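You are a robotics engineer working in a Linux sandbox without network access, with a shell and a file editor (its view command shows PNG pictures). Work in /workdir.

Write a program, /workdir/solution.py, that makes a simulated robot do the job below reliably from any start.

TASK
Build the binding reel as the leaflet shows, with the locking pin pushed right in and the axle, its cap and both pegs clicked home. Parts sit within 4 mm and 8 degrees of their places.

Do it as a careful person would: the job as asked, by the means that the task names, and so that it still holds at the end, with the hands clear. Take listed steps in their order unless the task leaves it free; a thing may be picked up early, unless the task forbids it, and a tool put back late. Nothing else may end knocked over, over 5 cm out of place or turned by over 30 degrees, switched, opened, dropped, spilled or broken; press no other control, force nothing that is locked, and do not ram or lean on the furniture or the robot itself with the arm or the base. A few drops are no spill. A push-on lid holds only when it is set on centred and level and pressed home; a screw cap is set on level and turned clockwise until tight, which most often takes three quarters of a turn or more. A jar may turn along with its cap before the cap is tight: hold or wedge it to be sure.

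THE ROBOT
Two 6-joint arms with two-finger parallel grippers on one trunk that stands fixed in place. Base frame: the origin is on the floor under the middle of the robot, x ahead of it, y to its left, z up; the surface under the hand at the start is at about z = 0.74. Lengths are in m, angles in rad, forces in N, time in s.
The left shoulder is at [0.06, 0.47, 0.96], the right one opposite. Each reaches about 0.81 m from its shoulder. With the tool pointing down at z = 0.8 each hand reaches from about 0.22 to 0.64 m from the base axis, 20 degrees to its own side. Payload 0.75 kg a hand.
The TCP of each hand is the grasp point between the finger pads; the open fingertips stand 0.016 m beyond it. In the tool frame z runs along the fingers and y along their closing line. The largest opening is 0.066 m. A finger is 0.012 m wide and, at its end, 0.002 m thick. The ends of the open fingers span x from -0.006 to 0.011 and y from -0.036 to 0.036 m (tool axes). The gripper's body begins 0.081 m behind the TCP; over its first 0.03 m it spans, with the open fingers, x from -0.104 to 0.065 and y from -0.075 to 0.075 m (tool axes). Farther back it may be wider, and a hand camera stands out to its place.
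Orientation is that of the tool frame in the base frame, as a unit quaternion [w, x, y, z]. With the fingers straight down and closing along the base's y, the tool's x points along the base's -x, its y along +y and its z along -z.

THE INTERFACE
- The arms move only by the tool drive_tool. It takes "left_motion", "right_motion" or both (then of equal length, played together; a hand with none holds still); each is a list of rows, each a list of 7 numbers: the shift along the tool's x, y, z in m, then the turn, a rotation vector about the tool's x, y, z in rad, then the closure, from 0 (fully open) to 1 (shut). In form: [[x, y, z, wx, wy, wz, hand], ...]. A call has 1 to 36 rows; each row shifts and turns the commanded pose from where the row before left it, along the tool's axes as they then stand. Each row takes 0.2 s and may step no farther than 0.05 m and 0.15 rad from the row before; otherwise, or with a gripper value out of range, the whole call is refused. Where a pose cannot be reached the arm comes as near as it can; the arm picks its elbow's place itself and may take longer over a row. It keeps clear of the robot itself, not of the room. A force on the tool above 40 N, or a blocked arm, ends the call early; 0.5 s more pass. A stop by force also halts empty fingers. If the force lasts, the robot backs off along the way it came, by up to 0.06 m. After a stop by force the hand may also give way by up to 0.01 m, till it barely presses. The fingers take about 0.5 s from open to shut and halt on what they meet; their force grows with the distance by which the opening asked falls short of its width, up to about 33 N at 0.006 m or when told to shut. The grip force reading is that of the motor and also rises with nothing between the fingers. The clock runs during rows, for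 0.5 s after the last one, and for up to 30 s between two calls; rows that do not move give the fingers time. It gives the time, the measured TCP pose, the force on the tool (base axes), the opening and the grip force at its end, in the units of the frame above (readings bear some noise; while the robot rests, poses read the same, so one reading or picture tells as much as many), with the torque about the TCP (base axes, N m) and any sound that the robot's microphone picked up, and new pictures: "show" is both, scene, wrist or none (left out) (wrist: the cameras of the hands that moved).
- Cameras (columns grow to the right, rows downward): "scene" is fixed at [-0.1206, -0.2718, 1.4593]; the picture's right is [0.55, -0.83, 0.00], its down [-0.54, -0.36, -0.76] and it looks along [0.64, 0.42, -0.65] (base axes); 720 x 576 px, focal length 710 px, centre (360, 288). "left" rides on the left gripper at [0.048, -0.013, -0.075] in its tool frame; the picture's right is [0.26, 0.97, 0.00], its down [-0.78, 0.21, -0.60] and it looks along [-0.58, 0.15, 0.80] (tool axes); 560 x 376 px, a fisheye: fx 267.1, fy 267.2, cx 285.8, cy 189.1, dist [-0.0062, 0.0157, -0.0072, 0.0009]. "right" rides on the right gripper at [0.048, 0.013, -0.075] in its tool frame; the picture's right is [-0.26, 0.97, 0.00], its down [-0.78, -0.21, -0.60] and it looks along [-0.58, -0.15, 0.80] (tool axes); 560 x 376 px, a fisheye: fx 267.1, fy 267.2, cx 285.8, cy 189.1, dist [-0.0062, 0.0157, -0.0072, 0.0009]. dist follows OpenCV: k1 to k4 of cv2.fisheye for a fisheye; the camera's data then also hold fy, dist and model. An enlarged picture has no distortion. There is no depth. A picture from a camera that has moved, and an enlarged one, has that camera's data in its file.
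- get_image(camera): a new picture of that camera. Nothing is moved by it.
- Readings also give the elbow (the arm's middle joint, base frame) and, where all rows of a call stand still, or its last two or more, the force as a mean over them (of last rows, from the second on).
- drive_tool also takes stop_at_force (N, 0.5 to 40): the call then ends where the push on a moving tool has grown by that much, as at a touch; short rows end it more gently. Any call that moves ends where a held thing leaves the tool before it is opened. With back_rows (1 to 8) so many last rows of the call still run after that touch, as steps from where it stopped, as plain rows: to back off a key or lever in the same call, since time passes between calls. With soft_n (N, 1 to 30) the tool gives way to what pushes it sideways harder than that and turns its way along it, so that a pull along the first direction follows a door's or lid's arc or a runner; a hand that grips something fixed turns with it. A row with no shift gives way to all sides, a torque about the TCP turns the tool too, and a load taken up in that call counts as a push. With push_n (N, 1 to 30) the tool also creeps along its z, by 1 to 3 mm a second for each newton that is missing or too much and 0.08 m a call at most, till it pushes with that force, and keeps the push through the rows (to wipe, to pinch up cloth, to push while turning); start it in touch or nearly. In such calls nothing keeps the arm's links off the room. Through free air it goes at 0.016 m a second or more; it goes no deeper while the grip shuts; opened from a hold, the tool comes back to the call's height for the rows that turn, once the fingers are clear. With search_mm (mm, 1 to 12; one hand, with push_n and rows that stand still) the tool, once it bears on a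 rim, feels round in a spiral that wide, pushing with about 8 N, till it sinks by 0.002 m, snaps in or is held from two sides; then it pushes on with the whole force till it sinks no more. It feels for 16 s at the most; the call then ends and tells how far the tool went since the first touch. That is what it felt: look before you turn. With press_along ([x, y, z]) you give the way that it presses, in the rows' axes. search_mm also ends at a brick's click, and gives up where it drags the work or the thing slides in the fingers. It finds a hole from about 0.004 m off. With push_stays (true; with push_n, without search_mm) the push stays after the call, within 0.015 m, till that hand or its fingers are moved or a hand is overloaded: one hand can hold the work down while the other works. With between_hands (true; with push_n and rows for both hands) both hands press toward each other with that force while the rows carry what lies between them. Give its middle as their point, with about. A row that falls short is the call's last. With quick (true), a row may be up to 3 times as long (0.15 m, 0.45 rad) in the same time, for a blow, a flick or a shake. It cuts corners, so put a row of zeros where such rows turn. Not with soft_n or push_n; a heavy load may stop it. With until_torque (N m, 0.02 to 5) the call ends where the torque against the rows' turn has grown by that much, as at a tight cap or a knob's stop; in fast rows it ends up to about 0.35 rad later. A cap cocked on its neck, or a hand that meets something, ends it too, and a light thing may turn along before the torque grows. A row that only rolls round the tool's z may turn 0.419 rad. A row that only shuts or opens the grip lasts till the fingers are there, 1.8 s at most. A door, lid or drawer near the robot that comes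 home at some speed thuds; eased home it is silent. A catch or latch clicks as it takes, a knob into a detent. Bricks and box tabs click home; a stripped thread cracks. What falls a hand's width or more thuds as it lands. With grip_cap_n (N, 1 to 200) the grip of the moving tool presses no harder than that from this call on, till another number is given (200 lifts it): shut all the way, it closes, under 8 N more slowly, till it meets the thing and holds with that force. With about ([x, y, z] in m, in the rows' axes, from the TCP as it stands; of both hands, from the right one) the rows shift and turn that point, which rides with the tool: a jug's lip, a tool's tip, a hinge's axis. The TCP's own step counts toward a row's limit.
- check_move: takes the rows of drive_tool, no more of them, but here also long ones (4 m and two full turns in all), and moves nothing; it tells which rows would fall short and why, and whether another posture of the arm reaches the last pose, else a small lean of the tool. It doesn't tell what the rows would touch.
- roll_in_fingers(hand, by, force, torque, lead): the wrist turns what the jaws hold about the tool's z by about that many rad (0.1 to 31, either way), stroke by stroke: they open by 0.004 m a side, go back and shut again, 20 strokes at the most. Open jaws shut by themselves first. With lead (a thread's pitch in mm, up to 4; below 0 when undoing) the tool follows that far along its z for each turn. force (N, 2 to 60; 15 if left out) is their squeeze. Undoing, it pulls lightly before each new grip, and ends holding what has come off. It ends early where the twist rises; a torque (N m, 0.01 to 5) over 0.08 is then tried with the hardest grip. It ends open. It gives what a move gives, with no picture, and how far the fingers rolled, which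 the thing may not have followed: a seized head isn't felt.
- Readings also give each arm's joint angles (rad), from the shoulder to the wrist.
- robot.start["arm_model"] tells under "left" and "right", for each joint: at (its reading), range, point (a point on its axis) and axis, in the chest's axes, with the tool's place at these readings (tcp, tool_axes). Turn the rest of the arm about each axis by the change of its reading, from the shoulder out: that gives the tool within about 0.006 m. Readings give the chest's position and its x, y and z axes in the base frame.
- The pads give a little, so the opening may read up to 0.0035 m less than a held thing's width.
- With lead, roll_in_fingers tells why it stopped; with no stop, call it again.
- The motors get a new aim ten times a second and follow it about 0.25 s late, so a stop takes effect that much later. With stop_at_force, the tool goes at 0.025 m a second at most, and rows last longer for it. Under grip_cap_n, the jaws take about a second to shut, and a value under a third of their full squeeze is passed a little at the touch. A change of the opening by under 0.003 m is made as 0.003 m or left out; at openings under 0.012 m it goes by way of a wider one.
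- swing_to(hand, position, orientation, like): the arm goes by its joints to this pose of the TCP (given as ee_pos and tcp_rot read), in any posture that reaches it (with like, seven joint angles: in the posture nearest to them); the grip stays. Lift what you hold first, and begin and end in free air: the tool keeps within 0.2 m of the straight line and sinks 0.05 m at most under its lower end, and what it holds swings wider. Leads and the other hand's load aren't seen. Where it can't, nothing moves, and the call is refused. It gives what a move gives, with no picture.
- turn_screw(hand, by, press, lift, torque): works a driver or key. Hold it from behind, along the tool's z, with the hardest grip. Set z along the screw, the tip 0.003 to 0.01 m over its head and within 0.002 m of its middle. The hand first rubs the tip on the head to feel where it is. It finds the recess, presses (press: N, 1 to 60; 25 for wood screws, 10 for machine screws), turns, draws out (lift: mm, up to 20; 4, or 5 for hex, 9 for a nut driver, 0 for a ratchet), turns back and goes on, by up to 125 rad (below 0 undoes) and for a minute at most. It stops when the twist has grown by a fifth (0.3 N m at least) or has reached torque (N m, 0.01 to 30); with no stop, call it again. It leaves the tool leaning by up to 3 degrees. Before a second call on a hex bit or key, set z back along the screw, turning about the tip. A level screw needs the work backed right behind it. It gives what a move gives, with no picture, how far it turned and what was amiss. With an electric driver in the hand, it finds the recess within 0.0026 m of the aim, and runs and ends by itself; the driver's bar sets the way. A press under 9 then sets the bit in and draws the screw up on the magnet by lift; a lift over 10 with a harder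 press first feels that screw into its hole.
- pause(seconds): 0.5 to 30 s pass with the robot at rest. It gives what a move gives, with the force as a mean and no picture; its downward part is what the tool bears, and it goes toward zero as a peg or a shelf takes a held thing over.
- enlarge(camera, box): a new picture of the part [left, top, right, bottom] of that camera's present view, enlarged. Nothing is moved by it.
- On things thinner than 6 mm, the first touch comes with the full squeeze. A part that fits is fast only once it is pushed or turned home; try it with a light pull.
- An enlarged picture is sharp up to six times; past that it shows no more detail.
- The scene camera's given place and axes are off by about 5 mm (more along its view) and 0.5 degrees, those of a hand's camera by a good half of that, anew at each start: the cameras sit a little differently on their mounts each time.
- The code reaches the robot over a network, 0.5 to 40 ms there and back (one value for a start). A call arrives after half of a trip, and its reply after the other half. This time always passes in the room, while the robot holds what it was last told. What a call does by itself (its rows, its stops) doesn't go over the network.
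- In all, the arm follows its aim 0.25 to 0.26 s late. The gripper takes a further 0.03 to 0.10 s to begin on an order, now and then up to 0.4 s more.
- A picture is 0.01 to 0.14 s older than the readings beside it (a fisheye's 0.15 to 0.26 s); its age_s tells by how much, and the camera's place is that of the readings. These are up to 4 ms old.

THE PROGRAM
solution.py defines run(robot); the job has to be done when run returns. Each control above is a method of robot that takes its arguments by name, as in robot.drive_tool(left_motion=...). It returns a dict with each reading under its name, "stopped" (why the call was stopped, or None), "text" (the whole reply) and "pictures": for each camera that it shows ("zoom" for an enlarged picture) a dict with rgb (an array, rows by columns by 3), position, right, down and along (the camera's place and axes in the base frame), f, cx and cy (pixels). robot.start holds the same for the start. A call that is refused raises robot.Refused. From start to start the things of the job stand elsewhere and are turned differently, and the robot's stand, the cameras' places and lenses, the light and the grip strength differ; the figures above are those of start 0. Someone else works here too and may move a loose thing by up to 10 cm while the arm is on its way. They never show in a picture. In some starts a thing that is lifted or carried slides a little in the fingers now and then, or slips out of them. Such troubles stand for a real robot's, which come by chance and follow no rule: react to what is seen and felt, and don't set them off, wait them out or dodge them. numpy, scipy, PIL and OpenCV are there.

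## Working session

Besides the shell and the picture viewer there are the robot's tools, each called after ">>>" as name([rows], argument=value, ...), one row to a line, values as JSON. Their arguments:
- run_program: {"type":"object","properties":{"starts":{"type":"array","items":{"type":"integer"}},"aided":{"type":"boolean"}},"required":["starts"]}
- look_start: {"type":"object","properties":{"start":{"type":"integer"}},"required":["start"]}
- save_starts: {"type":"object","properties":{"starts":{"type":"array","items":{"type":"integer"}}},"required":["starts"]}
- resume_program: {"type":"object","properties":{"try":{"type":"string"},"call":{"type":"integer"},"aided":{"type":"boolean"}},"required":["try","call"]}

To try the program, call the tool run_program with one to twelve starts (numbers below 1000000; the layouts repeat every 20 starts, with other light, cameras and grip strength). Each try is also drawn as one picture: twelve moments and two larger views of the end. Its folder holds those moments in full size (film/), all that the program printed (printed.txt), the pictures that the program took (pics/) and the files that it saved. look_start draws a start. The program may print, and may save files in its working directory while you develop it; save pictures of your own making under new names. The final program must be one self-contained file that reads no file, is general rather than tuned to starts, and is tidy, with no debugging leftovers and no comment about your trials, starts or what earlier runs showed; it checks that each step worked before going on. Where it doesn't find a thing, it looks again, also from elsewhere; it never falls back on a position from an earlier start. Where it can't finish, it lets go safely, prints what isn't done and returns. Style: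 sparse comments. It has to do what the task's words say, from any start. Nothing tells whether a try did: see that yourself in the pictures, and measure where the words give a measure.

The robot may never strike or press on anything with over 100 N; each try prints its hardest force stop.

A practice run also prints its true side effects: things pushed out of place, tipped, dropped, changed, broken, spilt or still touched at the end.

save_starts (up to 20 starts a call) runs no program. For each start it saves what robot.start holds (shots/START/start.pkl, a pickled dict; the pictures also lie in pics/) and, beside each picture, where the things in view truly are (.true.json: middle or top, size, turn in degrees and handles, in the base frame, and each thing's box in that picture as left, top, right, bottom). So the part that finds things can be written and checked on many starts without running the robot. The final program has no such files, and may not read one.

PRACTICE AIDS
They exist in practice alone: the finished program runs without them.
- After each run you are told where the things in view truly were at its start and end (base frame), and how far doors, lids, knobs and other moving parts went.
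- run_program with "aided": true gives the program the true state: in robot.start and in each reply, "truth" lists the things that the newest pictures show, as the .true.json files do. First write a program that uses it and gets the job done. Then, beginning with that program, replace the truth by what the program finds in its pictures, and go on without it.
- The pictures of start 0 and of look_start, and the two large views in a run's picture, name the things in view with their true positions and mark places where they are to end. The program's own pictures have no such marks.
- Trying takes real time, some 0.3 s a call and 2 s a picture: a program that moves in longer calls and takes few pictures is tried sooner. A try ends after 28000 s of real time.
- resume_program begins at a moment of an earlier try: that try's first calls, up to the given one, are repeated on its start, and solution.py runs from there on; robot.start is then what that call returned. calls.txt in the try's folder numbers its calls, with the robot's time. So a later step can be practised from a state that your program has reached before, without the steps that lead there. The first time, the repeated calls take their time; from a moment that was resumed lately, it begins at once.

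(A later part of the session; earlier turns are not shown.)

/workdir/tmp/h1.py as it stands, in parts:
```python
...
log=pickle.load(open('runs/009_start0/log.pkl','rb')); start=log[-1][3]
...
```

```bash
cd /workdir && cat src/vision.py src/parts.py src/world.py
```

```text
class Picture:
    def __init__(self, data, white=(1, 1, 1)):
        self.rgb = np.asarray(data["rgb"], np.float32)[..., :3] / np.asarray(white, np.float32)
        self.tone = np.log(self.rgb + 25)
        self.size = np.array(self.rgb.shape[1::-1])
        self.f = np.array([data["f"], data.get("fy", data["f"])])
        self.centre = np.array([data["cx"], data["cy"]]) - 0.5
        self.dist = np.asarray(data["dist"]) if data.get("model") == "fisheye" else None
        u, _, v = np.linalg.svd(np.c_[data["right"], data["down"], data["along"]])
        self.pose = pose(data["position"], u @ v)

    def reduced(self, k):
        small = copy.copy(self)
        small.size = self.size // k
        w, h = small.size * k
        small.rgb = cv2.resize(self.rgb[:h, :w], tuple(small.size), interpolation=cv2.INTER_AREA)
        small.tone, small.f, small.centre = np.log(small.rgb + 25), self.f / k, (self.centre + 0.5) / k - 0.5
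        return small

    def project(self, p):
        if self.dist is None:
            return p[..., :2] / np.maximum(p[..., 2:], 1e-4) * self.f + self.centre
        r = np.linalg.norm(p[..., :2], axis=-1, keepdims=True) + 1e-9
        a = np.minimum(np.arctan2(r, p[..., 2:]), 1.7)
        return p[..., :2] / r * a * np.polyval(np.r_[self.dist[::-1], 1], a * a) * self.f + self.centre

    def rays(self, px):
        m = (np.asarray(px, float) - self.centre) / self.f
        if self.dist is None:
            return unit(np.concatenate([m, np.ones_like(m[..., :1])], -1))
        r = np.linalg.norm(m, axis=-1, keepdims=True) + 1e-9
        a = r
        for _ in range(5):
            a = r / np.polyval(np.r_[self.dist[::-1], 1], a * a)
        return np.concatenate([m / r * np.sin(a), np.cos(a)], -1)

    def shows(self, px, margin=3):
        ok = ((px > margin) & (px < self.size - 1 - margin)).all(-1)
        if self.dist is not None:
            ok &= np.linalg.norm(px - self.centre, axis=-1) < 0.5 * self.size[0] - margin
        return ok

    def sample(self, image, px):
        px = px.astype(np.float32)
        return cv2.remap(image, px[..., 0], px[..., 1], cv2.INTER_LINEAR, borderMode=cv2.BORDER_REPLICATE)


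def visible_edges(pic, shape, M, others, spacing=4.0):
    """The edge points of a shape at pose M (camera frame) that neither it nor the others hide."""
    eye = inv(M)[:3, 3]
    middle = shape.corners().mean(0)
    p, d, weight, hole, edge = shape.edges(eye, spacing * max(np.linalg.norm(eye - middle), 0.05) / pic.f[0])
    c = at(M, p)
    px = pic.project(c)
    along = (pic.project(at(M, p + 1e-4 * d)) - px) / 1e-4
    depth = np.linalg.norm(c, axis=1)
    keep = (c[:, 2] > 0.01) & pic.shows(px) & (np.linalg.norm(along, axis=1) > 0.12 * pic.f[0] / depth)
    p, weight, hole, edge, c, px, along, depth = (a[keep] for a in (p, weight, hole, edge, c, px, along, depth))
    along = unit(along)
    normal = along[:, ::-1] * (1, -1)
    n = len(p)
    rays = np.vstack([unit(c), pic.rays(px - 2.5 * normal), pic.rays(px + 2.5 * normal)])
    near, colour = shape.first_hit(eye, rays @ M[:3, :3])
    keep = near[:n] > depth - 0.0008
    for other, N in others:
        t = other.first_hit(inv(N)[:3, 3], rays @ N[:3, :3])[0].reshape(3, n)
        keep &= (t[0] > depth - 0.0008) & (t[1:] > depth - 0.004).all(0)
    colour = colour[n:].reshape(2, n).T
    colour[hole] = 0
    grad = np.stack([(normal * (pic.project(c + 1e-5 * a) - px)).sum(1) / 1e-5 for a in M[:3, :3].T], 1)
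    J = np.c_[grad, np.cross(p, grad)]
    return {k: v[keep] for k, v in dict(p=p, px=px, normal=normal, along=along, J=J, weight=weight,
                                        colour=colour, edge=edge).items()}


def edge_peaks(pic, e, reach, count=6):
    """For each edge point, offsets and strengths of the likeliest picture edges across it."""
    s = np.arange(-reach - 3, reach + 4)
    line = e["px"][:, None] + s[None, :, None] * e["normal"][:, None]
    a, b, c = (pic.sample(pic.tone, line + k * e["along"][:, None]) for k in (-1.2, 0, 1.2))
    tone = (a + b + c) / 3
    across = np.linalg.norm(tone[:, 2:] - tone[:, :-2], axis=2)
    skew = np.linalg.norm((c - a)[:, :-2] + (c - a)[:, 1:-1] + (c - a)[:, 2:], axis=2) / 3.6
    lo, g, hi = across[:, 1:-3], across[:, 2:-2], across[:, 3:-1]
    offset = s[3:-3] + 0.5 * (lo - hi) / np.minimum(lo - 2 * g + hi, -1e-6)
    strength = ((g > lo) & (g >= hi) & (g > 0.03)) * g * g / (g * g + 0.1 ** 2)
    strength = strength / (1 + (skew[:, 2:-2] / (0.45 * g + 1e-6)) ** 4) * pic.shows(line[:, 3:-3])
    rgb = np.exp(tone) - 25
    for side, part in enumerate((slice(1, -5), slice(5, -1))):
        for colour in set(e["colour"][:, side]) - {0}:
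            i = e["colour"][:, side] == colour
            strength[i] *= 0.05 + 0.95 * looks_like(rgb[i, part], colour)
    best = np.argsort(-strength, axis=1)[:, :count]
    return np.take_along_axis(offset, best, 1), np.take_along_axis(strength, best, 1)


def settle(J, offset, strength, weight, prior, mean, starts, widths):
    """From each start, the pose step that best lays the model's edges on picture edges."""
    x = starts
    outer = (J[:, :, None] * J[:, None, :]).reshape(len(J), 36)
    for width in widths:
        gap = offset - (x @ J.T)[..., None]
        like = strength * np.exp(-0.5 * np.minimum((gap / np.reshape(width, (-1, 1))) ** 2, 60))
        total = like.sum(2) + 0.12
        w = like.sum(2) / total * weight / width ** 2
        pull = (like * offset).sum(2) / total * weight / width ** 2
        H = (w @ outer).reshape(-1, 6, 6)
        x = np.linalg.solve(H + prior, (pull @ J + prior @ mean)[..., None])[..., 0]
    gain = (np.log((like.max(2) + 0.12) / 0.12) * weight).sum(1)
    return x, gain - 0.5 * np.einsum("ki,ij,kj->k", x - mean, prior, x - mean), H, like.max(2)


def step_of(M, N):
    D = inv(M) @ N
    return np.r_[D[:3, 3], rotvec(D[:3, :3])]


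def stepped(M, x):
    return M @ pose(x[:3], rot(x[3:]))


Fit = namedtuple("Fit", "pose info pull share support")


def fit(pics, shape, M0, cov, others=(), tries=40):
    """Fit a shape's pose in the camera frame to the edges in pictures taken from one place.

    Returns a Fit, or None if too little of the shape is in view.
    """
    rng = np.random.default_rng(0)
    prior, root = np.linalg.inv(cov), np.linalg.cholesky(cov)
    M, stage, most = M0, 0, 8
    while stage < 3:
        found, coarse = [], 1
        for pic in pics:
            e = visible_edges(pic, shape, M, others, 5.0 if stage == 0 else 3.0)
            if len(e["p"]) < 4:
                continue
            wide = np.percentile(np.linalg.norm(e["J"] @ root, axis=1), 80)
            k = int(min(wide / 9, np.ptp(e["px"], axis=0).max() / 50, most)) if stage == 0 else 1
            if k > 1:
                pic, wide, coarse = pic.reduced(k), wide / k, max(coarse, k)
                e = visible_edges(pic, shape, M, others, 3.0)
            reach = int(np.clip(3 * wide, 6, 60)) if stage == 0 else 10 - 3 * stage
            if len(e["p"]):
                found.append((e["J"], *edge_peaks(pic, e, reach, 6 if stage == 0 else 3), e["weight"],
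                              np.bincount(e["edge"])[e["edge"]], np.linalg.norm(e["J"][:, :3], axis=1)))
        if sum(len(f[0]) for f in found) < 12:
            return None
        J, offset, strength, weight, members, scale = map(np.concatenate, zip(*found))
        data = J, offset, strength, weight / np.sqrt(members), prior, step_of(M, M0)
        if stage == 0:
            spread = np.linalg.norm(J @ root, axis=1)
            x = np.vstack([np.zeros(6), rng.normal(size=(tries - 1, 6)) @ root.T * 1.2])
            x, score = settle(*data, x, [np.hypot(k * np.minimum(spread, 40), 1.3)
                                         for k in (0.4, 0.3, 0.2, 0.12, 0.06, 0.03, 0)])[:2]
            x = x[np.argsort(-score)[:1]]
            x = np.vstack([x, x + rng.normal(size=(tries // 2, 6)) @ root.T * min(0.5, 3 / np.median(spread))])
            widths = (1.6, 1.3, 1.0, 1.0, 0.8)
        else:
            x, widths = np.zeros((1, 6)), (1.3, 1.0, 0.8, 0.8) if stage == 1 else (0.8, 0.6, 0.6)
        x, score, H, like = settle(*data, x, widths)
        best = np.argmax(score)
        M = stepped(M, x[best])
        if stage == 0 and most > 0 and (coarse > 1 or np.abs(J @ x[best]).max() > 10):
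            root, most = np.linalg.cholesky(np.linalg.inv(prior + H[best] / 60)), coarse // 3
        else:
            stage += 1
    gap = offset - (J @ x[best])[:, None]
    gap = np.take_along_axis(gap, np.argmax(strength * np.exp(-gap ** 2), 1)[:, None], 1)[:, 0]
    match = like[best] / (like[best] + 0.12) * weight
    # The points of one edge share their errors, both of the picture and of the shape's measures.
    w = match / (0.3 + members * (0.15 ** 2 + (shape.tolerance * scale) ** 2))
    return Fit(M, (J.T * w) @ J, (J.T * w) @ gap, np.average(like[best] > 0.15, weights=weight), match.sum())


def adjoint(T):
    R, p = T[:3, :3], T[:3, 3]
    return np.block([[R, np.cross(p, R.T).T], [np.zeros((3, 3)), R]])


def doubt(shift, turn):
    """A pose's covariance from spreads in mm and degrees, one value or one for each axis."""
    return np.diag(np.r_[np.broadcast_to(shift, 3) / 1000, np.radians(np.broadcast_to(turn, 3))] ** 2)


def carried(cov, T):
    A = adjoint(T)
    return A @ cov @ A.T


TABLE, TRAY, DECK = 0.74, 0.748, 0.022
SOCKET = np.array([-0.08, 0.022, DECK])
PEG_HOLES = np.array([[-0.05, -0.062, DECK], [0.002, -0.062, DECK]])
PIN_HEIGHT, AXLE_HEIGHT = 0.015, 0.1
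TIP = np.array([0.0037, 0.0, 0.0164])


def span(middle, half):
    return middle - half, middle + half


def base_shape():
    x, y, _ = SOCKET
    s = Shape().box(span(0, 0.13), span(0, 0.085), (0.002, DECK), WALNUT, foot=0.4)
    s.box(span(x, 0.0237), span(y, 0.0317), (DECK, 0.0517), WALNUT, foot=0.3, sides=0.6)
    s.frame(span(x, 0.0124), span(y, 0.0205), 0.0517, hole=True)
    for k in (1, -1):
        s.bore((x, y + k * 0.0317, DECK + PIN_HEIGHT), Y, 0.005, 0.4)
    for hole in PEG_HOLES:
        s.bore(hole, Z, 0.0042)
    return s


def post_shape():
    s = Shape().box(span(0, 0.0119), span(0, 0.0199), (0, 0.12), WOOD)
    return s.bore((0.0122, 0, AXLE_HEIGHT), X, 0.013).bore((0.0122, 0, AXLE_HEIGHT), X, 0.0054, 0.6)


def wheel(radius, half, colour, bevel, mouth):
    s = Shape().rod(span(0, half), radius, colour, (bevel, bevel))
    return s.bore(Z * half, Z, mouth).bore(-Z * half, Z, mouth)


def peg_shape():
    s = Shape().rod((0.014, 0.042), 0.007, WOOD).rod((0, 0.014), 0.004, WOOD, (0.0015, 0), (1, 0))
    return s.rod((0.042, 0.056), 0.004, WOOD, (0, 0.0015), (0, 1))


def bar_shape():
    s = Shape().box(span(0, 0.0379), span(0, 0.0108), (0, 0.0119), WALNUT, foot=0.5)
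    return s.bore((0.026, 0, 0.0119), Z, 0.0046).bore((-0.026, 0, 0.0119), Z, 0.0046)


def tray_shape(colour, cradles):
    s = Shape(0.0008).block(span(0, 0.145), span(0, 0.12), (0, 0.008), colour)
    for k in (1, -1):
        s.block(span(k * 0.1475, 0.0025), span(0, 0.125), (0, 0.009), WOOD)
        s.block(span(0, 0.15), span(k * 0.1225, 0.0025), (0, 0.009), WOOD)
    for x, y, dx, dy, top in np.array(cradles) / 1000:
        s.block(span(x, dx), span(y, dy), (0.008, top), WOOD)
    s.frame(span(0, 0.15), span(0, 0.125), 0.009, 0.5).frame(span(0, 0.15), span(0, 0.125), 0, 0.3)
    return s.frame(span(0, 0.145), span(0, 0.12), 0.009)


def crank_shape():
    return wheel(0.055, 0.004, YELLOW, 0.0015, 0.007)


SHAPES = {
    # The cradles' blocks: middle, half size and top, in mm.
    "red tray": tray_shape(PINK, [
        (85, 70, 29, 21, 28), (100, -20, 10, 10, 24), (100, -80, 10, 10, 24), (-96, 75, 7, 12, 13),
        (-33, 68.5, 4, 2.5, 17), (-33, 81.5, 4, 2.5, 17), (-54.5, -4, 4, 4, 26), (-35.5, -4, 4, 4, 26),
        (-54.5, -70, 4, 4, 26), (-35.5, -70, 4, 4, 26)]),
    "green tray": tray_shape(GREEN, [
        (-70, 52, 16, 7, 13), (-70, 52, 6, 14, 13.5), (-70, -29, 16, 8, 13.5), (-70, -30, 6, 16, 13.5),
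        (75, 81, 20, 10, 30), (75, 81, 30, 4, 14), (75, 14, 15, 22, 23), (75, 14, 26, 15, 14),
        (75, -54, 20, 10, 30), (75, -54, 30, 4, 14)]),
    "base": base_shape(),
    "post": post_shape(),
    "pin": Shape().rod((0, 0.068), 0.004, BRASS, (0.0015, 0), (1, 0)).rod((0.068, 0.086), 0.009, RED, (0, 0.002)),
    "axle": Shape().rod((0, 0.104), 0.005, ANY, (0.0015, 0.0015)).rod((0.016, 0.0205), 0.008, ANY),
    "spacer": wheel(0.013, 0.008, BLACK, 0.0008, 0.007),
    "plain disc": wheel(0.055, 0.004, TEAL, 0.0015, 0.007),
    "roll": wheel(0.0377, 0.016, RED, 0, 0.013),
    "crank disc": crank_shape(),
    "cap": Shape().rod((0, 0.018), 0.0137, RED, (0.001, 0.001)).rod((0.018, 0.02), 0.0075, RED, ends=(0, 0.5))
                  .bore((0, 0, 0), Z, 0.0067),
    "first peg": peg_shape(),
    "second peg": peg_shape(),
    "bar": bar_shape(),
}
KNUCKLE = ((-21, -30), (20, -30), (25, -35), (27.5, -42), (26.5, -49), (21, -56), (18, -81), (-21, -81), (-27, -44))


@lru_cache(256)
def hand_shape(gap_mm):
    s = Shape()
    for k in (1, -1):
        def spot(x, y, z):
            return TIP[0] + x / 1000, k * (gap_mm / 2 + y + 0.1 * (16.4 - z)) / 1000, z / 1000
        s.hull([spot(x, y, 16.4) for x in (-4.8, 4.8) for y in (0.2, 1.2)]
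               + [spot(x, y, -30) for x, y in ((-21, 0.2), (19.7, 0.2), (-15, 17.6), (14, 17.6))], BLACK)
        s.hull([spot(x * narrow, y, z) for x, z in KNUCKLE for y, narrow in ((0.2, 1), (19, 0.72))], BLACK)
        s.path([spot(-21.6, 0, -30), spot(-5, 0, 16.4), spot(5, 0, 16.4), spot(20, 0, -30)])
        s.path([spot(4.4, 0, -30), spot(-1.35, 0, -1.25), spot(-11.6, 0, -30)], hole=True)
    s.block(span(0, 0.033), span(0, 0.076), (-0.11, -0.081), BLACK)
    s.block((0.033, 0.065), span(0, 0.036), (-0.105, -0.07), BLACK)
    s.block((-0.113, -0.033), span(0, 0.026), (-0.147, -0.085), BLACK)
    return s.block(span(0, 0.033), span(0, 0.033), (-0.225, -0.11), BLACK)


def arm_shape(hand, q):
    root, _, elbow, wrist = chain(hand, q)[1][:4]
    return Shape().beam(root, elbow, 0.045).beam(elbow, wrist, 0.035)


def lying(x, y, z, heading):
    """A round part with its z level at that heading and its x pointing down."""
    return flat(x, y, z, np.radians(heading)) @ pose(R=rot(Y * np.pi / 2))


def on_axle(height):
    return lying(SOCKET[0] + 0.012 + height, SOCKET[1], DECK + AXLE_HEIGHT, 0)


# Each part goes in along its -z: where it waits, its place on the base, and how far from that it first engages.
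Part = namedtuple("Part", "tray cradle place stroke")
PARTS = {
    "post": Part("red tray", flat(0.085, 0.07, 0.008, -np.pi / 2), pose(SOCKET), 0.03),
    "pin": Part("red tray", lying(-0.019, 0.075, 0.017, 180),
                lying(SOCKET[0], SOCKET[1] + 0.036, DECK + PIN_HEIGHT, -90), 0.068),
    "axle": Part("red tray", lying(-0.045, 0.024, 0.025, -90), on_axle(-0.016), 0.016),
    "spacer": Part("green tray", lying(-0.07, 0.052, 0.021, -90), on_axle(0.0125), 0.0835),
    "plain disc": Part("green tray", lying(0.075, 0.081, 0.063, -90), on_axle(0.0245), 0.0675),
    "roll": Part("green tray", lying(0.075, 0.014, 0.046, -90), on_axle(0.0445), 0.0595),
    "crank disc": Part("green tray", lying(0.075, -0.054, 0.063, -90), on_axle(0.0645), 0.0275),
    "cap": Part("green tray", lying(-0.07, -0.02, 0.022, -90), on_axle(0.074), 0.014),
    "first peg": Part("red tray", pose((0.1, -0.02, 0.008)), pose(PEG_HOLES[0] - 0.014 * Z), 0.014),
    "second peg": Part("red tray", pose((0.1, -0.08, 0.008)), pose(PEG_HOLES[1] - 0.014 * Z), 0.014),
    "bar": Part("red tray", None, pose(PEG_HOLES.mean(0) + 0.028 * Z), 0.014),
}


class World:
    """Kalman filter over a tree of frames (hands, cameras, things) and the offsets of the arms' joints."""

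    WOBBLE = doubt(0.8, 0.25)

    def __init__(self, joints):
        self.q = dict(joints)
        self.offsets = {hand: np.zeros(6) for hand in SIDE}
        self.local, self.parent, self.slot = {}, {}, {}
        self.P = np.zeros((0, 0))
        for hand in SIDE:
            self.reset(hand + " joints", np.diag([0.018, 0.015, 0.015, 0.035, 0.04, 0.06]) ** 2)
            self.put(hand, None, np.eye(4), self.WOBBLE)

    def reset(self, name, cov):
        if name not in self.slot:
            self.slot[name] = slice(len(self.P), len(self.P) + 6)
            self.P = np.pad(self.P, (0, 6))
        i = self.slot[name]
        self.P[i] = self.P[:, i] = 0
        self.P[i, i] = cov

    def put(self, name, parent, T, cov):
        self.local[name], self.parent[name] = T, parent
        self.reset(name, cov)

    def loosen(self, name, cov):
        self.P[self.slot[name], self.slot[name]] += cov

    def moved(self, hand, q):
        """What the joint offsets don't explain of a hand's place changes as the arm moves."""
        keep, i = np.exp(-np.linalg.norm(q - self.q[hand]) / 0.8), self.slot[hand]
        self.P[i] *= keep
        self.P[:, i] *= keep
        self.loosen(hand, (1 - keep ** 2) * self.WOBBLE)
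        self.local[hand], self.q[hand] = stepped(np.eye(4), keep * step_of(np.eye(4), self.local[hand])), q

    def tool(self, hand, q):
        return fk(hand, q + self.offsets[hand]) @ self.local[hand]

    def joints_for(self, hand, T, margin=0.0):
        q = ik(hand, T @ inv(self.local[hand]), margin)
        return None if q is None else q - self.offsets[hand]

    def pose(self, name):
        if name in SIDE:
            return self.tool(name, self.q[name])
        return np.eye(4) if name is None else self.pose(self.parent[name]) @ self.local[name]

    def slope(self, name):
        """How the frame shifts and turns, in its own axes, with each of the filter's states."""
        if name is None:
            return np.zeros((6, len(self.P)))
        J = adjoint(inv(self.local[name])) @ self.slope(self.parent[name])
        J[:, self.slot[name]] = np.eye(6)
        if name in SIDE:
            back = np.kron(np.eye(2), self.pose(name)[:3, :3].T)
            J[:, self.slot[name + " joints"]] = back @ jacobian(name, self.q[name] + self.offsets[name])
        return J

    def relation(self, a, b):
        M = inv(self.pose(a)) @ self.pose(b)
        return M, self.slope(b) - adjoint(inv(M)) @ self.slope(a)

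    def between(self, a, b):
        """The pose of b in the frame of a, and its covariance in the axes of b."""
        M, J = self.relation(a, b)
        return M, J @ self.P @ J.T

    def attach(self, name, parent):
        (M, J), i = self.relation(parent, name), self.slot[name]
        self.P[i] = J @ self.P
        self.P[:, i] = self.P @ J.T
        self.local[name], self.parent[name] = M, parent

    def observe(self, a, b, seen):
        local, offsets, x = dict(self.local), dict(self.offsets), np.zeros(len(self.P))
        soften = np.linalg.inv(np.eye(6) + seen.info @ doubt(0.08, 0.06))
        info, pull = soften @ seen.info, soften @ seen.pull
        for _ in range(3):
            M, J = self.relation(a, b)
            gain = self.P @ J.T @ np.linalg.inv(np.eye(6) + info @ J @ self.P @ J.T)
            x = gain @ (pull + info @ (J @ x - step_of(seen.pose, M)))
            self.local = {name: stepped(T, x[self.slot[name]]) for name, T in local.items()}
            self.offsets = {hand: offsets[hand] + x[self.slot[hand + " joints"]] for hand in SIDE}
        self.P -= gain @ info @ J @ self.P
        self.P = (self.P + self.P.T) / 2
```

```bash
cd /workdir && cat exp/common.py; cat tmp/lib.py; cat tmp/h2.py; cat tmp/h3.py; cat tmp/plot.py; cat tmp/mont.py; cat tmp/layouts.py
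```

```text
import pickle, os, time
def readT(r,h):
    w,x,y,z=r[h+'_tcp_rot']
    return pose(r[h+'_ee_pos'],Rotation.from_quat([x,y,z,w]).as_matrix())
def rows_between(A,B,g,step=0.04,turn=0.12):
    d=apart(B,A); n=int(max(1,np.ceil(np.linalg.norm(d[:3])/step),np.ceil(np.linalg.norm(d[3:])/turn)))
    out=[];P=A
    for i in range(1,n+1):
        Q=nudged(A,d*i/n); D=inv(P)@Q
        out.append([*map(float,D[:3,3]),*map(float,rotvec(D[:3,:3])),g]);P=Q
    return out
class Rig:
    def __init__(s,robot):
        s.robot=robot; s.C={h:readT(robot.start,h) for h in SIDE}; s.g={h:0. for h in SIDE}; s.log=[]; s.r=robot.start
    def go(s,h,T,tag='',g=None,extra=0,step=0.04,**kw):
        if g is not None: s.g[h]=g
        rows=rows_between(s.C[h],T,s.g[h],step)+[[0]*6+[s.g[h]]]*extra
        for i in range(0,len(rows),36):
            r=s.robot.drive_tool(**{h+'_motion':rows[i:i+36]},**kw)
        s.C[h]=readT(r,h) if r['stopped'] else T; s.r=r
        s.log.append((tag,h,T.copy(),r)); return r
    def pic(s,cam,tag='',box=None):
        r=s.robot.get_image(camera=cam) if box is None else s.robot.enlarge(camera=cam,box=[int(b) for b in box])
        s.log.append((tag,cam,s.r,r)); return r
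    def save(s): pickle.dump(s.log,open('log.pkl','wb'))
def campose(d):
    u,_,v=np.linalg.svd(np.c_[d['right'],d['down'],d['along']]); return pose(d['position'],u@v)
def zoom_at(g,cam,p,rad,tag):
    d=g.robot.start['pictures'][cam]; pic=Picture(d)
    C=pic.pose if cam=='scene' else readT(g.r,cam)@inv(readT(g.robot.start,cam))@pic.pose
    c=at(inv(C),p); px=pic.project(c); h=max(rad/np.linalg.norm(c)*pic.f[0],48 if cam=='scene' else 44)
    if not pic.shows(px): print('not in view',tag); return
    w=h*(1.25 if cam=='scene' else 1)
    b=np.clip([px[0]-w,px[1]-h,px[0]+w,px[1]+h],0,np.tile(pic.size,2))
    return g.pic(cam,tag,b)
def truth(r,name,k=0):
    t=[t for t in r.get('truth',[]) if t['name']==name]
    return t[k] if len(t)>k else None
import os,json,glob,pickle,sys,time
for f in os.environ.get('MODS','kin shapes colours vision parts world eyes arm plan job').split():
    if os.path.exists(f'/workdir/src/{f}.py'): exec(compile(open(f'/workdir/src/{f}.py').read(),f,'exec'))
sys.path.insert(0,'/workdir/tmp')
from mont import mont
np.set_printoptions(suppress=True,linewidth=200,precision=2)
def loadpic(png):
    d=json.load(open(png[:-4]+'.json')); d['rgb']=cv2.imread(png)[...,::-1]; return Picture(d)
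def draw(pic,items,scale=1,others=(),im=None):
    if im is None: im=cv2.resize(np.clip(pic.rgb,0,255).astype(np.uint8)[...,::-1],None,fx=scale,fy=scale,interpolation=cv2.INTER_CUBIC)
    for k,(shape,M) in enumerate(items):
        e=visible_edges(pic,shape,M,[o for j,o in enumerate(items) if j!=k]+list(others),4.0)
        if not len(e['p']): continue
        o,s=edge_peaks(pic,e,3,1)
        for p,oo,ss in zip(e['px'],o[:,0],s[:,0]):
            q=np.round((p+0.5)*scale-0.5).astype(int)
            im[max(q[1],0):q[1]+1+(scale>1),max(q[0],0):q[0]+1+(scale>1)]=(0,255,0) if abs(oo)<1 and ss>.15 else (255,0,255)
    return im
def hitz(pic,px,z,C=None):
    C=pic.pose if C is None else C
    r=pic.rays(px)@C[:3,:3].T
    return C[:3,3]+r*((z-C[2,3])/r[...,2:])
exec(open('/workdir/tmp/lib.py').read()); exec(open('/workdir/exp/common.py').read())
exec(open('/workdir/tmp/g1.py').read().split('for run in')[0].split('\n',1)[1])
log=pickle.load(open('runs/006_start0/log.pkl','rb'))
W=World.__new__(World); W.__dict__=pickle.load(open('tmp/W0.pkl','rb'))
def lying(x,y,z,heading,back=0): return flat(x,y,z,np.radians(heading))@pose(R=rot(Y*np.pi/2))@pose(-Z*back)
CR={'post':('red tray',flat(.0853,.07,.008,np.radians(-93))),'pin':('red tray',lying(-.062,.075,.017,180,.043)),'axle':('red tray',lying(-.045,-.028,.025,-90,.052)),
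'first peg':('red tray',flat(.1,-.02,.008,0)),'second peg':('red tray',flat(.1,-.08,.008,0)),'spacer':('green tray',lying(-.07,.052,.021,-90)),'plain disc':('green tray',lying(.075,.081,.063,-90)),
'roll':('green tray',lying(.075,.014,.046,-90)),'crank disc':('green tray',lying(.075,-.054,.063,-90)),'cap':('green tray',lying(-.07,-.03,.022,-90,.01))}
for n,(p,T) in CR.items(): W.put(n,p,T,carried(doubt((2,2,.5),(1,1,3)),pose(R=T[:3,:3].T)))
views=[]
for tag,h,r0,r in log:
    if tag=='wide': views.append((h,r0,[r['pictures'][h]],[]))
    elif 'zoom' in r.get('pictures',{}): views[-1][2].append(r['pictures']['zoom']); views[-1][3].append(tag)
V=[]
for h,r0,ds,tags in views:
    W.moved(h,read_joints(r0,h)); w=white_of(ds[0]); pics=[Picture(d,w) for d in ds]; cam=h+' camera'; out=[]
    for n in ['base','red tray','green tray']+list(CR):
        M,cov=W.between(cam,n)
        if 'tray' not in n and n!='base' and np.linalg.norm(M[:3,3])>.31: continue
        others=[(finger_shape(.066),inv(W.local[cam]))]+[(SHAPES[o],W.between(cam,o)[0]) for o in CR if o!=n]
        f=fit(pics,SHAPES[n],M,cov*2+doubt(.5,.2),others)
        if f and f.support>40:
            out.append(f'{n} {f.share:.2f}')
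            if f.share>.45: W.observe(cam,n,f)
    print(h,out); V.append((h,pics,{n:W.between(cam,n)[0] for n in ['base']+list(CR)},inv(W.local[cam])))
for n,(p,T) in CR.items(): print(n,apart(W.local[n],T)*[1e3,1e3,1e3,57,57,57])
pickle.dump([(h,[p.__dict__ for p in pics],Ms,F) for h,pics,Ms,F in V],open('tmp/V.pkl','wb'))
exec(open('/workdir/tmp/lib.py').read())
V=pickle.load(open('tmp/V.pkl','rb'))
def P(d): p=Picture.__new__(Picture); p.__dict__=d; return p
def wire(im,pic,M,x,y,z,col=(255,255,0),k=1):
    s=Shape().box(np.array(x)/1e3,np.array(y)/1e3,np.array(z)/1e3,0)
    e=visible_edges(pic,s,M,(),3.)
    for p in e['px']: cv2.circle(im,tuple(np.round((p+.5)*k-.5).astype(int)),0,col,-1)
def view(v,i,name,boxes,centre,half,out=345):
    h,pics,Ms,F=V[v]; pic=P(pics[i]); M=Ms[name]
    c=at(M,centre); px=pic.project(c); r=half*pic.f[0]/np.linalg.norm(c); k=out/(2*r)
    q=copy.copy(pic); A=np.array([[k,0,-(px[0]-r)*k],[0,k,-(px[1]-r)*k]]); q.rgb=cv2.warpAffine(pic.rgb,A,(out,out),flags=cv2.INTER_CUBIC).clip(0,255); q.tone=np.log(q.rgb+25); q.f=pic.f*k; q.centre=pic.centre*k+A[:,2]; q.size=np.array([out,out])
    im=draw(q,[(SHAPES[name],M)])
    for b in boxes: wire(im,q,M,*b)
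    return im
if __name__=='__main__':
    # part frames: lying parts have +x pointing down
    ims=[view(v,2,'base',[((-92.4,-67.6),(1.5,42.5),(21.9,22))],(-.08,.022,.035),.045) for v in (0,1,2,3)]
    ax=[((-2,16),(k*5.3,k*13),z) for k in(1,-1) for z in((26,34),(90,100))]
    ims+=[view(4,1,'axle',ax,(0,0,.052),.06),view(5,1,'axle',ax,(0,0,.052),.06)]
    pn=[((4,9),(k*7.5,k*12),(70,84)) for k in(1,-1)]+[((0,9),(k*4.3,k*9),(8,16)) for k in(1,-1)]
    ims+=[view(5,2,'pin',pn,(0,0,.055),.045),view(6,1,'pin',pn,(0,0,.055),.045)]
    cp=[((8,14),(k*11.5,k*16),(1,17)) for k in(1,-1)]+[((8,14),(-6,6),z) for z in((-6,-1),(21,26))]
    ims+=[view(11,1,'cap',cp,(0,0,.01),.03),view(12,1,'cap',cp,(0,0,.01),.03)]
    sp=[((7,13),(k*11,k*16),(-7,7)) for k in(1,-1)]+[((7,13),(-6,6),z) for z in((-14,-9),(9,14))]
    ims+=[view(11,2,'spacer',sp,(0,0,0),.03),view(12,2,'spacer',sp,(0,0,0),.03)]
    mont(ims,4,'tmp/a.png')
import numpy as np,cv2
def plots(panels,path,cols=3,w=460,h=260):
    ims=[]
    for title,series in panels:
        im=np.full((h,w,3),255,np.uint8); allp=np.vstack([np.c_[x,y] for x,y in series]); lo,hi=allp.min(0),allp.max(0)+1e-9
        for k,(x,y) in enumerate(series):
            p=np.c_[40+(np.asarray(x)-lo[0])/(hi[0]-lo[0])*(w-50),h-20-(np.asarray(y)-lo[1])/(hi[1]-lo[1])*(h-40)].astype(np.int32)
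            col=[(200,0,0),(0,0,220),(0,140,0),(0,140,220),(160,0,160),(0,0,0)][k%6]
            cv2.polylines(im,[p],False,col,1,cv2.LINE_AA)
            for q in p: cv2.circle(im,tuple(map(int,q)),1,col,-1)
        f=lambda s,p:cv2.putText(im,s,p,0,.4,(0,0,0),1,cv2.LINE_AA)
        f(title,(60,12)); f('%.1f'%hi[1],(0,24)); f('%.1f'%lo[1],(0,h-20)); f('%.1f'%lo[0],(36,h-5)); f('%.1f'%hi[0],(w-45,h-5)); ims.append(im)
    while len(ims)%cols: ims.append(np.full((h,w,3),255,np.uint8))
    cv2.imwrite(path,np.vstack([np.hstack(ims[i:i+cols]) for i in range(0,len(ims),cols)]))
import cv2,numpy as np,sys,glob
def mont(files,cols,out,size=None):
    ims=[cv2.imread(f) if isinstance(f,str) else f for f in files]
    if size: ims=[cv2.resize(i,None,fx=size/i.shape[1],fy=size/i.shape[1],interpolation=cv2.INTER_AREA) for i in ims]
    h=max(i.shape[0] for i in ims); w=max(i.shape[1] for i in ims)
    rows=(len(ims)+cols-1)//cols
    o=np.zeros((rows*h,cols*w,3),np.uint8)
    for k,i in enumerate(ims): o[k//cols*h:k//cols*h+i.shape[0],k%cols*w:k%cols*w+i.shape[1]]=i
    cv2.imwrite(out,o)
if __name__=='__main__':
    mont(sys.argv[3:],int(sys.argv[1]),'/workdir/tmp/a.png',int(sys.argv[2]) or None)
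exec(open('/workdir/tmp/lib.py').read())
def truths(s):
    out={}
    for f in glob.glob(f'/workdir/shots/{s}/pics/*.true.json'):
        d=json.load(open(f)); d=d if isinstance(d,list) else d.get('things',d)
        for t in d:
            out.setdefault(t['name'],[])
            if not any(np.allclose(t['centre'],u['centre']) for u in out[t['name']]): out[t['name']].append(t)
    return out
if __name__=='__main__':
  for s in range(20):
    t=truths(s); b=t['reel base'][0]; B=flat(*b['centre'][:2],TABLE,np.radians(b['yaw']))
    so=at(B,SOCKET); d=np.linalg.norm((so-shoulder('left'))[:2])
    def f(n): 
        return (*t[n][0]['centre'][:2],t[n][0]['yaw']) if n in t else None
    print(s,'base',f('reel base'),'d %.3f'%d,'red',f('red parts tray'),'green',f('green parts tray'),'leaf',f('binding reel leaflet'),'bar',f('guide bar'))
```

View /workdir/start0/pics/000_scene.png

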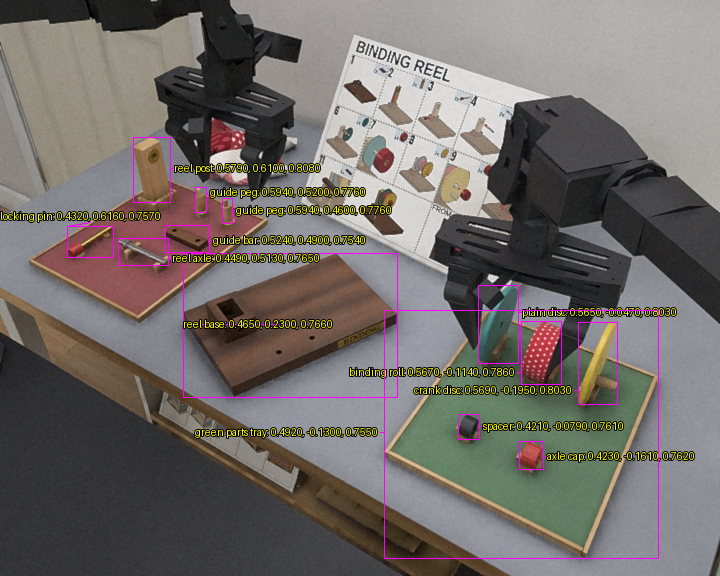

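```bash
cd /workdir && ls runs runs/013* runs/013*/pics | head -60; cat exp/e9.py; cat shots/0/pics/*scene.true.json | head -80
```

```text
runs:
002_start1
003_start3
004_start3
005_start3
006_start0
007_start0
007_start12
007_start3
007_start4
007_start5
007_start9
008_start0
009_start0
009_start29
010_start0
011_start0
012_start0
012_start29
013_start29

runs/013_start29:
calls.txt
film
film.png
log.pkl
pics
printed.txt
solution.py

runs/013_start29/pics:
000_left.json
000_left.png
000_right.json
000_right.png
000_scene.json
000_scene.png
def run(robot):
    g=Rig(robot); h='left'; rng=np.random.default_rng(0)
    b=truth(robot.start,'reel base'); B=flat(b['centre'][0],b['centre'][1],TABLE,np.radians(b['yaw']))
    p=at(B,(0.02,0.02,DECK))
    for z,y in (((0,0,-1),Y),((.5,.3,-1),(-.3,1,0)),((0,-.8,-1),X)):
        T=aim(p-unit(z)*0.016,z,y); up=nudged(T,np.r_[0,0,.05,0,0,0])
        g.go(h,nudged(T,np.r_[0,0,.1,0,0,0]),g=1.); g.go(h,up); g.go(h,nudged(T,np.r_[0,0,-.005,0,0,0]),step=.01)
        for dz in (.008,.016): g.go(h,nudged(T,np.r_[0,0,-dz,0,0,0]),'p',extra=2)
        for i in range(8):
            g.go(h,nudged(T,np.r_[rng.uniform(-1,1,2)*.012,-.014,rng.uniform(-1,1,3)*.04]),'p',extra=2)
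        g.go(h,nudged(T,np.r_[0,0,.1,0,0,0]))
    g.save()
{"time_s": 0.0, "things": [{"name": "reel base", "centre": [0.465, 0.23, 0.766], "size": [0.26, 0.17, 0.052], "yaw": -24.0, "tilt": 0, "foot_top_z": [0.74, 0.792], "box": [183, 253, 397, 397]}, {"name": "reel post", "centre": [0.579, 0.61, 0.808], "size": [0.12, 0.04, 0.024], "yaw": -96.0, "tilt": 90, "foot_top_z": [0.748, 0.868], "box": [133, 137, 170, 202]}, {"name": "locking pin", "centre": [0.432, 0.616, 0.757], "size": [0.018, 0.018, 0.086], "yaw": -90.0, "tilt": 90, "foot_top_z": [0.748, 0.766], "box": [67, 226, 113, 257]}, {"name": "spacer", "centre": [0.421, -0.079, 0.761], "size": [0.026, 0.026, 0.016], "yaw": -161.0, "tilt": 90, "foot_top_z": [0.748, 0.774], "box": [458, 414, 479, 439]}, {"name": "plain disc", "centre": [0.565, -0.047, 0.803], "size": [0.109, 0.109, 0.008], "yaw": -164.0, "tilt": 90, "foot_top_z": [0.748, 0.857], "box": [478, 285, 518, 363]}, {"name": "binding roll", "centre": [0.567, -0.114, 0.786], "size": [0.075, 0.075, 0.032], "yaw": -161.0, "tilt": 90, "foot_top_z": [0.748, 0.823], "box": [521, 321, 561, 384]}, {"name": "crank disc", "centre": [0.569, -0.195, 0.803], "size": [0.109, 0.109, 0.034], "yaw": 92.0, "tilt": 90, "foot_top_z": [0.748, 0.857], "box": [578, 322, 617, 404]}, {"name": "guide bar", "centre": [0.524, 0.49, 0.754], "size": [0.076, 0.022, 0.012], "yaw": -90.0, "tilt": 0, "foot_top_z": [0.748, 0.76], "box": [165, 225, 209, 252]}, {"name": "reel axle", "centre": [0.449, 0.513, 0.765], "size": [0.016, 0.016, 0.104], "yaw": -91.0, "tilt": 90, "foot_top_z": [0.757, 0.773], "box": [118, 238, 168, 265]}, {"name": "axle cap", "centre": [0.423, -0.161, 0.762], "size": [0.028, 0.028, 0.02], "yaw": 95.0, "tilt": 90, "foot_top_z": [0.748, 0.776], "box": [519, 441, 543, 469]},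 {"name": "guide peg", "centre": [0.594, 0.52, 0.776], "size": [0.014, 0.014, 0.056], "yaw": -90.0, "tilt": 0, "foot_top_z": [0.748, 0.804], "box": [195, 187, 206, 212]}, {"name": "guide peg", "centre": [0.594, 0.46, 0.776], "size": [0.014, 0.014, 0.056], "yaw": -90.0, "tilt": 0, "foot_top_z": [0.748, 0.804], "box": [222, 198, 232, 223]}, {"name": "green parts tray", "centre": [0.492, -0.13, 0.755], "size": [0.25, 0.3, 0.03], "yaw": -89.0, "tilt": 0, "foot_top_z": [0.74, 0.77], "box": [384, 310, 658, 558]}]}
```

```bash
cd /workdir && cat tmp/h1.py; sed -n 1,12p tmp/g1.py; python3 -c "
import pickle
l=pickle.load(open('runs/013_start29/log.pkl','rb'))
r=l[5][3]; print({k:(v if k not in('truth','pictures') else '..') for k,v in r.items()})
s=pickle.load(open('shots/0/start.pkl','rb')); print(list(s)); print({k:v for k,v in s['pictures']['left'].items() if k!='rgb'})
"; head -5 runs/013_start29/calls.txt; head -c 600 runs/013_start29/calls.txt | tail -c 300
```

```text
exec(open('/workdir/tmp/lib.py').read()); exec(open('/workdir/exp/common.py').read()); exec(open('/workdir/tmp/dims.py').read())
exec(open('/workdir/tmp/g1.py').read().split('for run in')[0].split('\n',1)[1])
def mm(d): return type('P',(),{k:v/1000 for k,v in d.items()})
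log=pickle.load(open('runs/009_start0/log.pkl','rb')); start=log[-1][3]
W=World({h:read_joints(start,h) for h in SIDE})
for h in SIDE: W.put(h+' camera',h,inv(W.pose(h))@campose(start['pictures'][h]),doubt((3,3,5),.35))
ON=doubt((10,10,.3),(.1,.1,4))
W.put('base',None,flat(.465,.23,TABLE,np.radians(-24)),doubt((.5,.5,.3),(.1,.1,.3))); W.put('red tray',None,flat(.494,.541,TABLE,0),ON); W.put('green tray',None,flat(.492,-.13,TABLE,.017),ON)
SH={}; views={'red tray':[],'green tray':[]}
for tag,h,C,r in log[:-1]:
    if tag!='B': continue
    W.moved(h,read_joints(r,h)); pic=Picture(r['pictures'][h],white_of(r['pictures'][h])); cam=h+' camera'; out=[]
    fing=[(finger_shape(.066),inv(W.local[cam]))]
    for n in ('base','red tray','green tray'):
        M,cov=W.between(cam,n); f=fit([pic],SHAPES[n],M,cov*2+doubt(.5,.2),fing)
        if f and f.support>60:
            out.append((n,round(f.share,2),int(f.support),(np.linalg.norm(step_of(M,f.pose)[:3])*1000).round(1)))
            if f.share>.5: W.observe(cam,n,f)
            if n in views and f.support>130: views[n].append([[pic],W.between(cam,n)[0],doubt(.7,.15),fing])
    for o in out: SH.setdefault(o[0],[]).append(o[1])
for n in ('red tray','green tray'): print(n,W.pose(n)[:3,3]*1000,np.degrees(rotvec(W.pose(n)[:3,:3])),len(views[n]))
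print({h:W.offsets[h]*1000 for h in SIDE})
def mt(p):
    s=Shape().hull([(x,y,z) for x in span(0,p.ix) for y in span(0,p.iy) for z in (0,.008)],ANY)
    for k in (1,-1):
        for xs,ys in (((k*p.ix,k*p.ox),span(0,p.oy)),(span(0,p.ox),(k*p.iy,k*p.oy))): s.hull([(x,y,z) for x in xs for y in ys for z in (0,p.rim)],ANY)
    return s.frame(span(0,p.ox),span(0,p.oy),p.rim).frame(span(0,p.ox),span(0,p.oy),0,.3).frame(span(0,p.ix),span(0,p.iy),p.rim).frame(span(0,p.ix),span(0,p.iy),.008,.3)
for n in views:
    v=views[n][:10]; fitdims(mt,dict(ix=145,iy=120,ox=150,oy=125,rim=10.5),[x[:3] for x in v],others=[x[3] for x in v],its=((4,1.3),(3,1),(3,.8),(3,.6),(3,.6)))
v=views['red tray'][0]; im=draw(v[0][0],[(SHAPES['red tray'],v[1])],2,v[3]); cv2.imwrite('tmp/a.png',im)
pickle.dump(W.__dict__,open('tmp/W0.pkl','wb'))
print({n:np.percentile(v,[10,50,90]) for n,v in SH.items()})
exec(open('/workdir/tmp/lib.py').read()); exec(open('/workdir/exp/common.py').read())
def white_of(d):
    rgb=np.asarray(d['rgb'],float)[::3,::3].reshape(-1,3); v=rgb.max(1); s=(v-rgb.min(1))/(v+1)
    w=np.median(rgb[(s<.2)&(v>90)&(v<245)],0); return w/w.mean()
for run in ('009_start0','009_start29'):
    log=pickle.load(open(f'runs/{run}/log.pkl','rb')); start=log[-1][3]
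    b=truth(start,'reel base'); B=flat(*b['centre'][:2],TABLE,np.radians(b['yaw']))
    out=[]
    for h in SIDE:
        mount=inv(readT(start,h))@campose(start['pictures'][h]); t=time.time()
        for tag,hh,C,r in log[:-1]:
            if hh!=h or not tag: continue
{'stopped': None, 'text': "t: 7.9\nleft_ee_pos: [0.4653, 0.2364, 0.7774]\nleft_tcp_rot: [0.03, -0.012, 0.999, -0.024]\nleft_contact_force: [-1.6, 1.7, 17.4]\nleft_mean force: [-3.35, 2.69, 19.71]\nleft_moment: [0.16, 0.31, 0.0]\nleft_finger_gap: 0.0\nleft_grip_force: 15.7\nleft_joint angles: [0.517, 0.621, 0.0, 1.648, 0.017, 0.799, 0.529]\nleft_elbow: [0.254, 0.3601, 1.169]\nright_ee_pos: [0.3388, -0.0961, 1.0384]\nright_tcp_rot: [-0.006, -0.003, 1.0, -0.005]\nright_contact_force: [-1.2, -0.9, 0.8]\nright_mean force: [-0.33, -0.51, -0.31]\nright_moment: [0.0, -0.03, -0.03]\nright_finger_gap: 0.0659\nright_grip_force: 0.1\nright_joint angles: [0.929, 0.396, 0.0, 1.094, 0.003, 1.667, 0.923]\nright_elbow: [0.1619, -0.333, 1.2141]\nleft joints allow a turn about the tool's z of: [3.491, -2.443]\nchest position: [-0.0003, -0.0001, 0.9601]\nchest axes: [[1.0, 0.0, 0.0003], [0.0, 1.0, 0.0001], [-0.0003, -0.0001, 1.0]]", 't': 7.9, 'left_ee_pos': [0.4653, 0.2364, 0.7774], 'left_tcp_rot': [0.03, -0.012, 0.999, -0.024], 'left_contact_force': [-1.6, 1.7, 17.4], 'left_mean force': [-3.35, 2.69, 19.71], 'left_moment': [0.16, 0.31, 0.0], 'left_finger_gap': 0.0, 'left_grip_force': 15.7, 'left_joint angles': [0.517, 0.621, 0.0, 1.648, 0.017, 0.799, 0.529], 'left_elbow': [0.254, 0.3601, 1.169], 'right_ee_pos': [0.3388, -0.0961, 1.0384], 'right_tcp_rot': [-0.006, -0.003, 1.0, -0.005], 'right_contact_force': [-1.2, -0.9, 0.8], 'right_mean force': [-0.33, -0.51, -0.31], 'right_moment': [0.0, -0.03, -0.03], 'right_finger_gap':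 0.0659, 'right_grip_force': 0.1, 'right_joint angles': [0.929, 0.396, 0.0, 1.094, 0.003, 1.667, 0.923], 'right_elbow': [0.1619, -0.333, 1.2141], "left joints allow a turn about the tool's z of": [3.491, -2.443], 'chest position': [-0.0003, -0.0001, 0.9601], 'chest axes': [[1.0, 0.0, 0.0003], [0.0, 1.0, 0.0001], [-0.0003, -0.0001, 1.0]], 'truth': '..', 'pictures': '..'}
['stopped', 'text', 't', 'left_ee_pos', 'left_tcp_rot', 'left_contact_force', 'left_moment', 'left_finger_gap', 'left_grip_force', 'left_joint angles', 'left_elbow', 'right_ee_pos', 'right_tcp_rot', 'right_contact_force', 'right_moment', 'right_finger_gap', 'right_grip_force', 'right_joint angles', 'right_elbow', 'chest position', 'chest axes', 'pictures', 'arm_model']
{'position': array([0.3149, 0.194 , 1.1256]), 'right': array([-0.2544,  0.967 ,  0.0118]), 'down': array([0.7825, 0.1985, 0.5901]), 'along': array([ 0.5684,  0.1594, -0.8072]), 'f': 267.1, 'cx': 285.8, 'cy': 189.1, 'fy': 267.2, 'dist': array([-0.0062,  0.0157, -0.0072,  0.0009]), 'model': 'fisheye', 'age_s': 0.17}
1 1.8 s drive_tool
2 2.7 s drive_tool
3 4.5 s drive_tool
4 5.6 s drive_tool
5 6.8 s drive_tool
6 19.9 s drive_tool
17 21.6 s drive_tool
18 22.7 s drive_tool
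19 23.9 s drive_tool
20 25.0 s drive_tool
21 26.1 s drive_tool
22 27.3 s drive_tool
23 28.4 s drive_tool
24 29.6 s drive_tool
25 30.7 s drive_tool
26 31.8 s drive_tool
27 33.0 s drive_tool
28 34.1 s drive_tool
29 38.1 s drive_tool
30 39.1
```

```bash
cd /workdir && ls pics | head; ls runs/00[3-5]*/pics | head -70 | tr '\n' ' '; cat exp/e5.py exp/e6.py | head -60
```

```text
runs/003_start3/pics: 000_left.json 000_left.png 000_right.json 000_right.png 000_scene.json 000_scene.png 001_zoom.json 001_zoom.png 002_zoom.json 002_zoom.png 003_zoom.json 003_zoom.png 004_zoom.json 004_zoom.png 005_zoom.json 005_zoom.png 006_zoom.json 006_zoom.png 007_zoom.json 007_zoom.png 008_zoom.json 008_zoom.png 009_zoom.json 009_zoom.png 010_zoom.json 010_zoom.png 011_zoom.json 011_zoom.png 012_zoom.json 012_zoom.png 013_zoom.json 013_zoom.png  runs/004_start3/pics: 000_left.json 000_left.png 000_right.json 000_right.png 000_scene.json 000_scene.png  runs/005_start3/pics: 000_left.json 000_left.png 000_right.json 000_right.png 000_scene.json 000_scene.png 002_left.json 002_left.png 003_zoom.json 003_zoom.png 004_zoom.json 004_zoom.png 005_zoom.json 005_zoom.png 006_zoom.json 006_zoom.png 007_zoom.json 007_zoom.png 008_zoom.json 008_zoom.png 010_left.json 010_left.png 011_zoom.json 011_zoom.png 014_left.json 014_left.png 015_scene.json def run(robot):
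    g=Rig(robot); rng=np.random.default_rng(1)
    b=truth(robot.start,'reel base'); c=np.array(b['centre'])
    for h in ('left','right'):
        s=SIDE[h]
        if h=='left': T0=aim(c+[-0.07,0.05,0.13],(0.25,-0.15,-1),(0.3,1,0))
        else: T0=aim((0.40,0.10,0.90),(0.1,0.8,-0.6),(-1,0,0))
        q0=ik(h,T0); print(h,q0)
        amp=np.array([.04,.04,-.04,.06,.05,-.06])
        seq=np.r_[np.arange(0,1.01,.25),np.arange(.875,-1.01,-.125),np.arange(-.875,0.51,.125)]
        for u in seq:
            g.go(h,fk(h,q0+amp*u),'A',extra=2,show='wrist')
        n=0
        while n<26:
            if h=='left': p=np.array([rng.uniform(.28,.6),rng.uniform(.08,.5),rng.uniform(.87,.97)])
            else: p=np.array([rng.uniform(.28,.5),rng.uniform(-.08,.2),rng.uniform(.92,.98)])
            T=aim(p,unit(c-p)+rng.normal(size=3)*.3+[0,0,-.3],rot(Z*rng.uniform(-1.6,1.6)*(1 if h=='left' else .5))@(Y if h=='left' else unit([-1,.5,0])))
            q=ik(h,T,margin=.01)
            if q is None or abs(q[3])>1.3 or q[4]<.35 or T[2,2]>-.3: continue
            cam=T@inv(readT(robot.start,h))@campose(robot.start['pictures'][h])
            if unit(at(inv(cam),c))[2]<.8: continue
            if at(T,(-.115,0,-.12))[0]>.6: continue
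            n+=1; g.go(h,T,'B',extra=2,show='wrist')
        if h=='left': g.go(h,aim((.35,.52,1.05),-Z,Y))
    for l in g.log:
        l[3].pop('text',None)
    g.log.append(('start',None,None,robot.start))
    g.save()
def run(robot):
    np.set_printoptions(suppress=True,precision=3,linewidth=200)
    g=Rig(robot); h='left'
    b=truth(robot.start,'reel base'); print(b)
    yaw=np.radians(b['yaw']); B=flat(b['centre'][0],b['centre'][1],TABLE,yaw)
    s=at(B,SOCKET+Z*0.022)
    def grip(B,dz=0,k=1):
        return aim(at(B,SOCKET+Z*(0.024+dz)),-Z,B[:3,0]*k)
    for k in (1,-1): print(k,ik(h,grip(B,0,k)),ik(h,grip(B@flat(0,0,0,-1.6),0,k)))
    k=min((1,-1),key=lambda k:abs(ik(h,grip(B@flat(0,0,0,-.8),0,k))[5]))
    r=g.go(h,grip(B,0.1,k),show='wrist')
    r=g.go(h,grip(B,0.004,k),show='both',step=0.02)
    r=g.go(h,grip(B,0.004,k),g=1.0,extra=3,show='both'); print(r['text'][:600])
    for i in range(1,9):
        T=grip(B@flat(0,0,0,-0.2*i),0.004,k)
        r=g.go(h,T,show='scene' if i%4==0 else 'none')
        print(i,apart(readT(r,h),T)*[1e3,1e3,1e3,57,57,57],r['left_contact_force'],r['left_moment'],r['left_finger_gap'],r['stopped'],truth(r,'reel base'))
    for dz in (0.005,0.01,0.015,0.02,0.03,0.04,0.02,0.0):
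        r=g.go(h,nudged(T,np.r_[0,0,dz,0,0,0]),show='scene' if dz==0.04 else 'none',extra=2)
        print(dz,apart(readT(r,h),T)*[1e3,1e3,1e3,57,57,57],r['left_contact_force'],r['left_moment'],r['stopped'],truth(r,'reel base') if dz==0.04 else '')
    g.go(h,T,g=0.0,extra=3); g.go(h,nudged(T,np.r_[0,0,.15,0,0,0]),show='scene')
```

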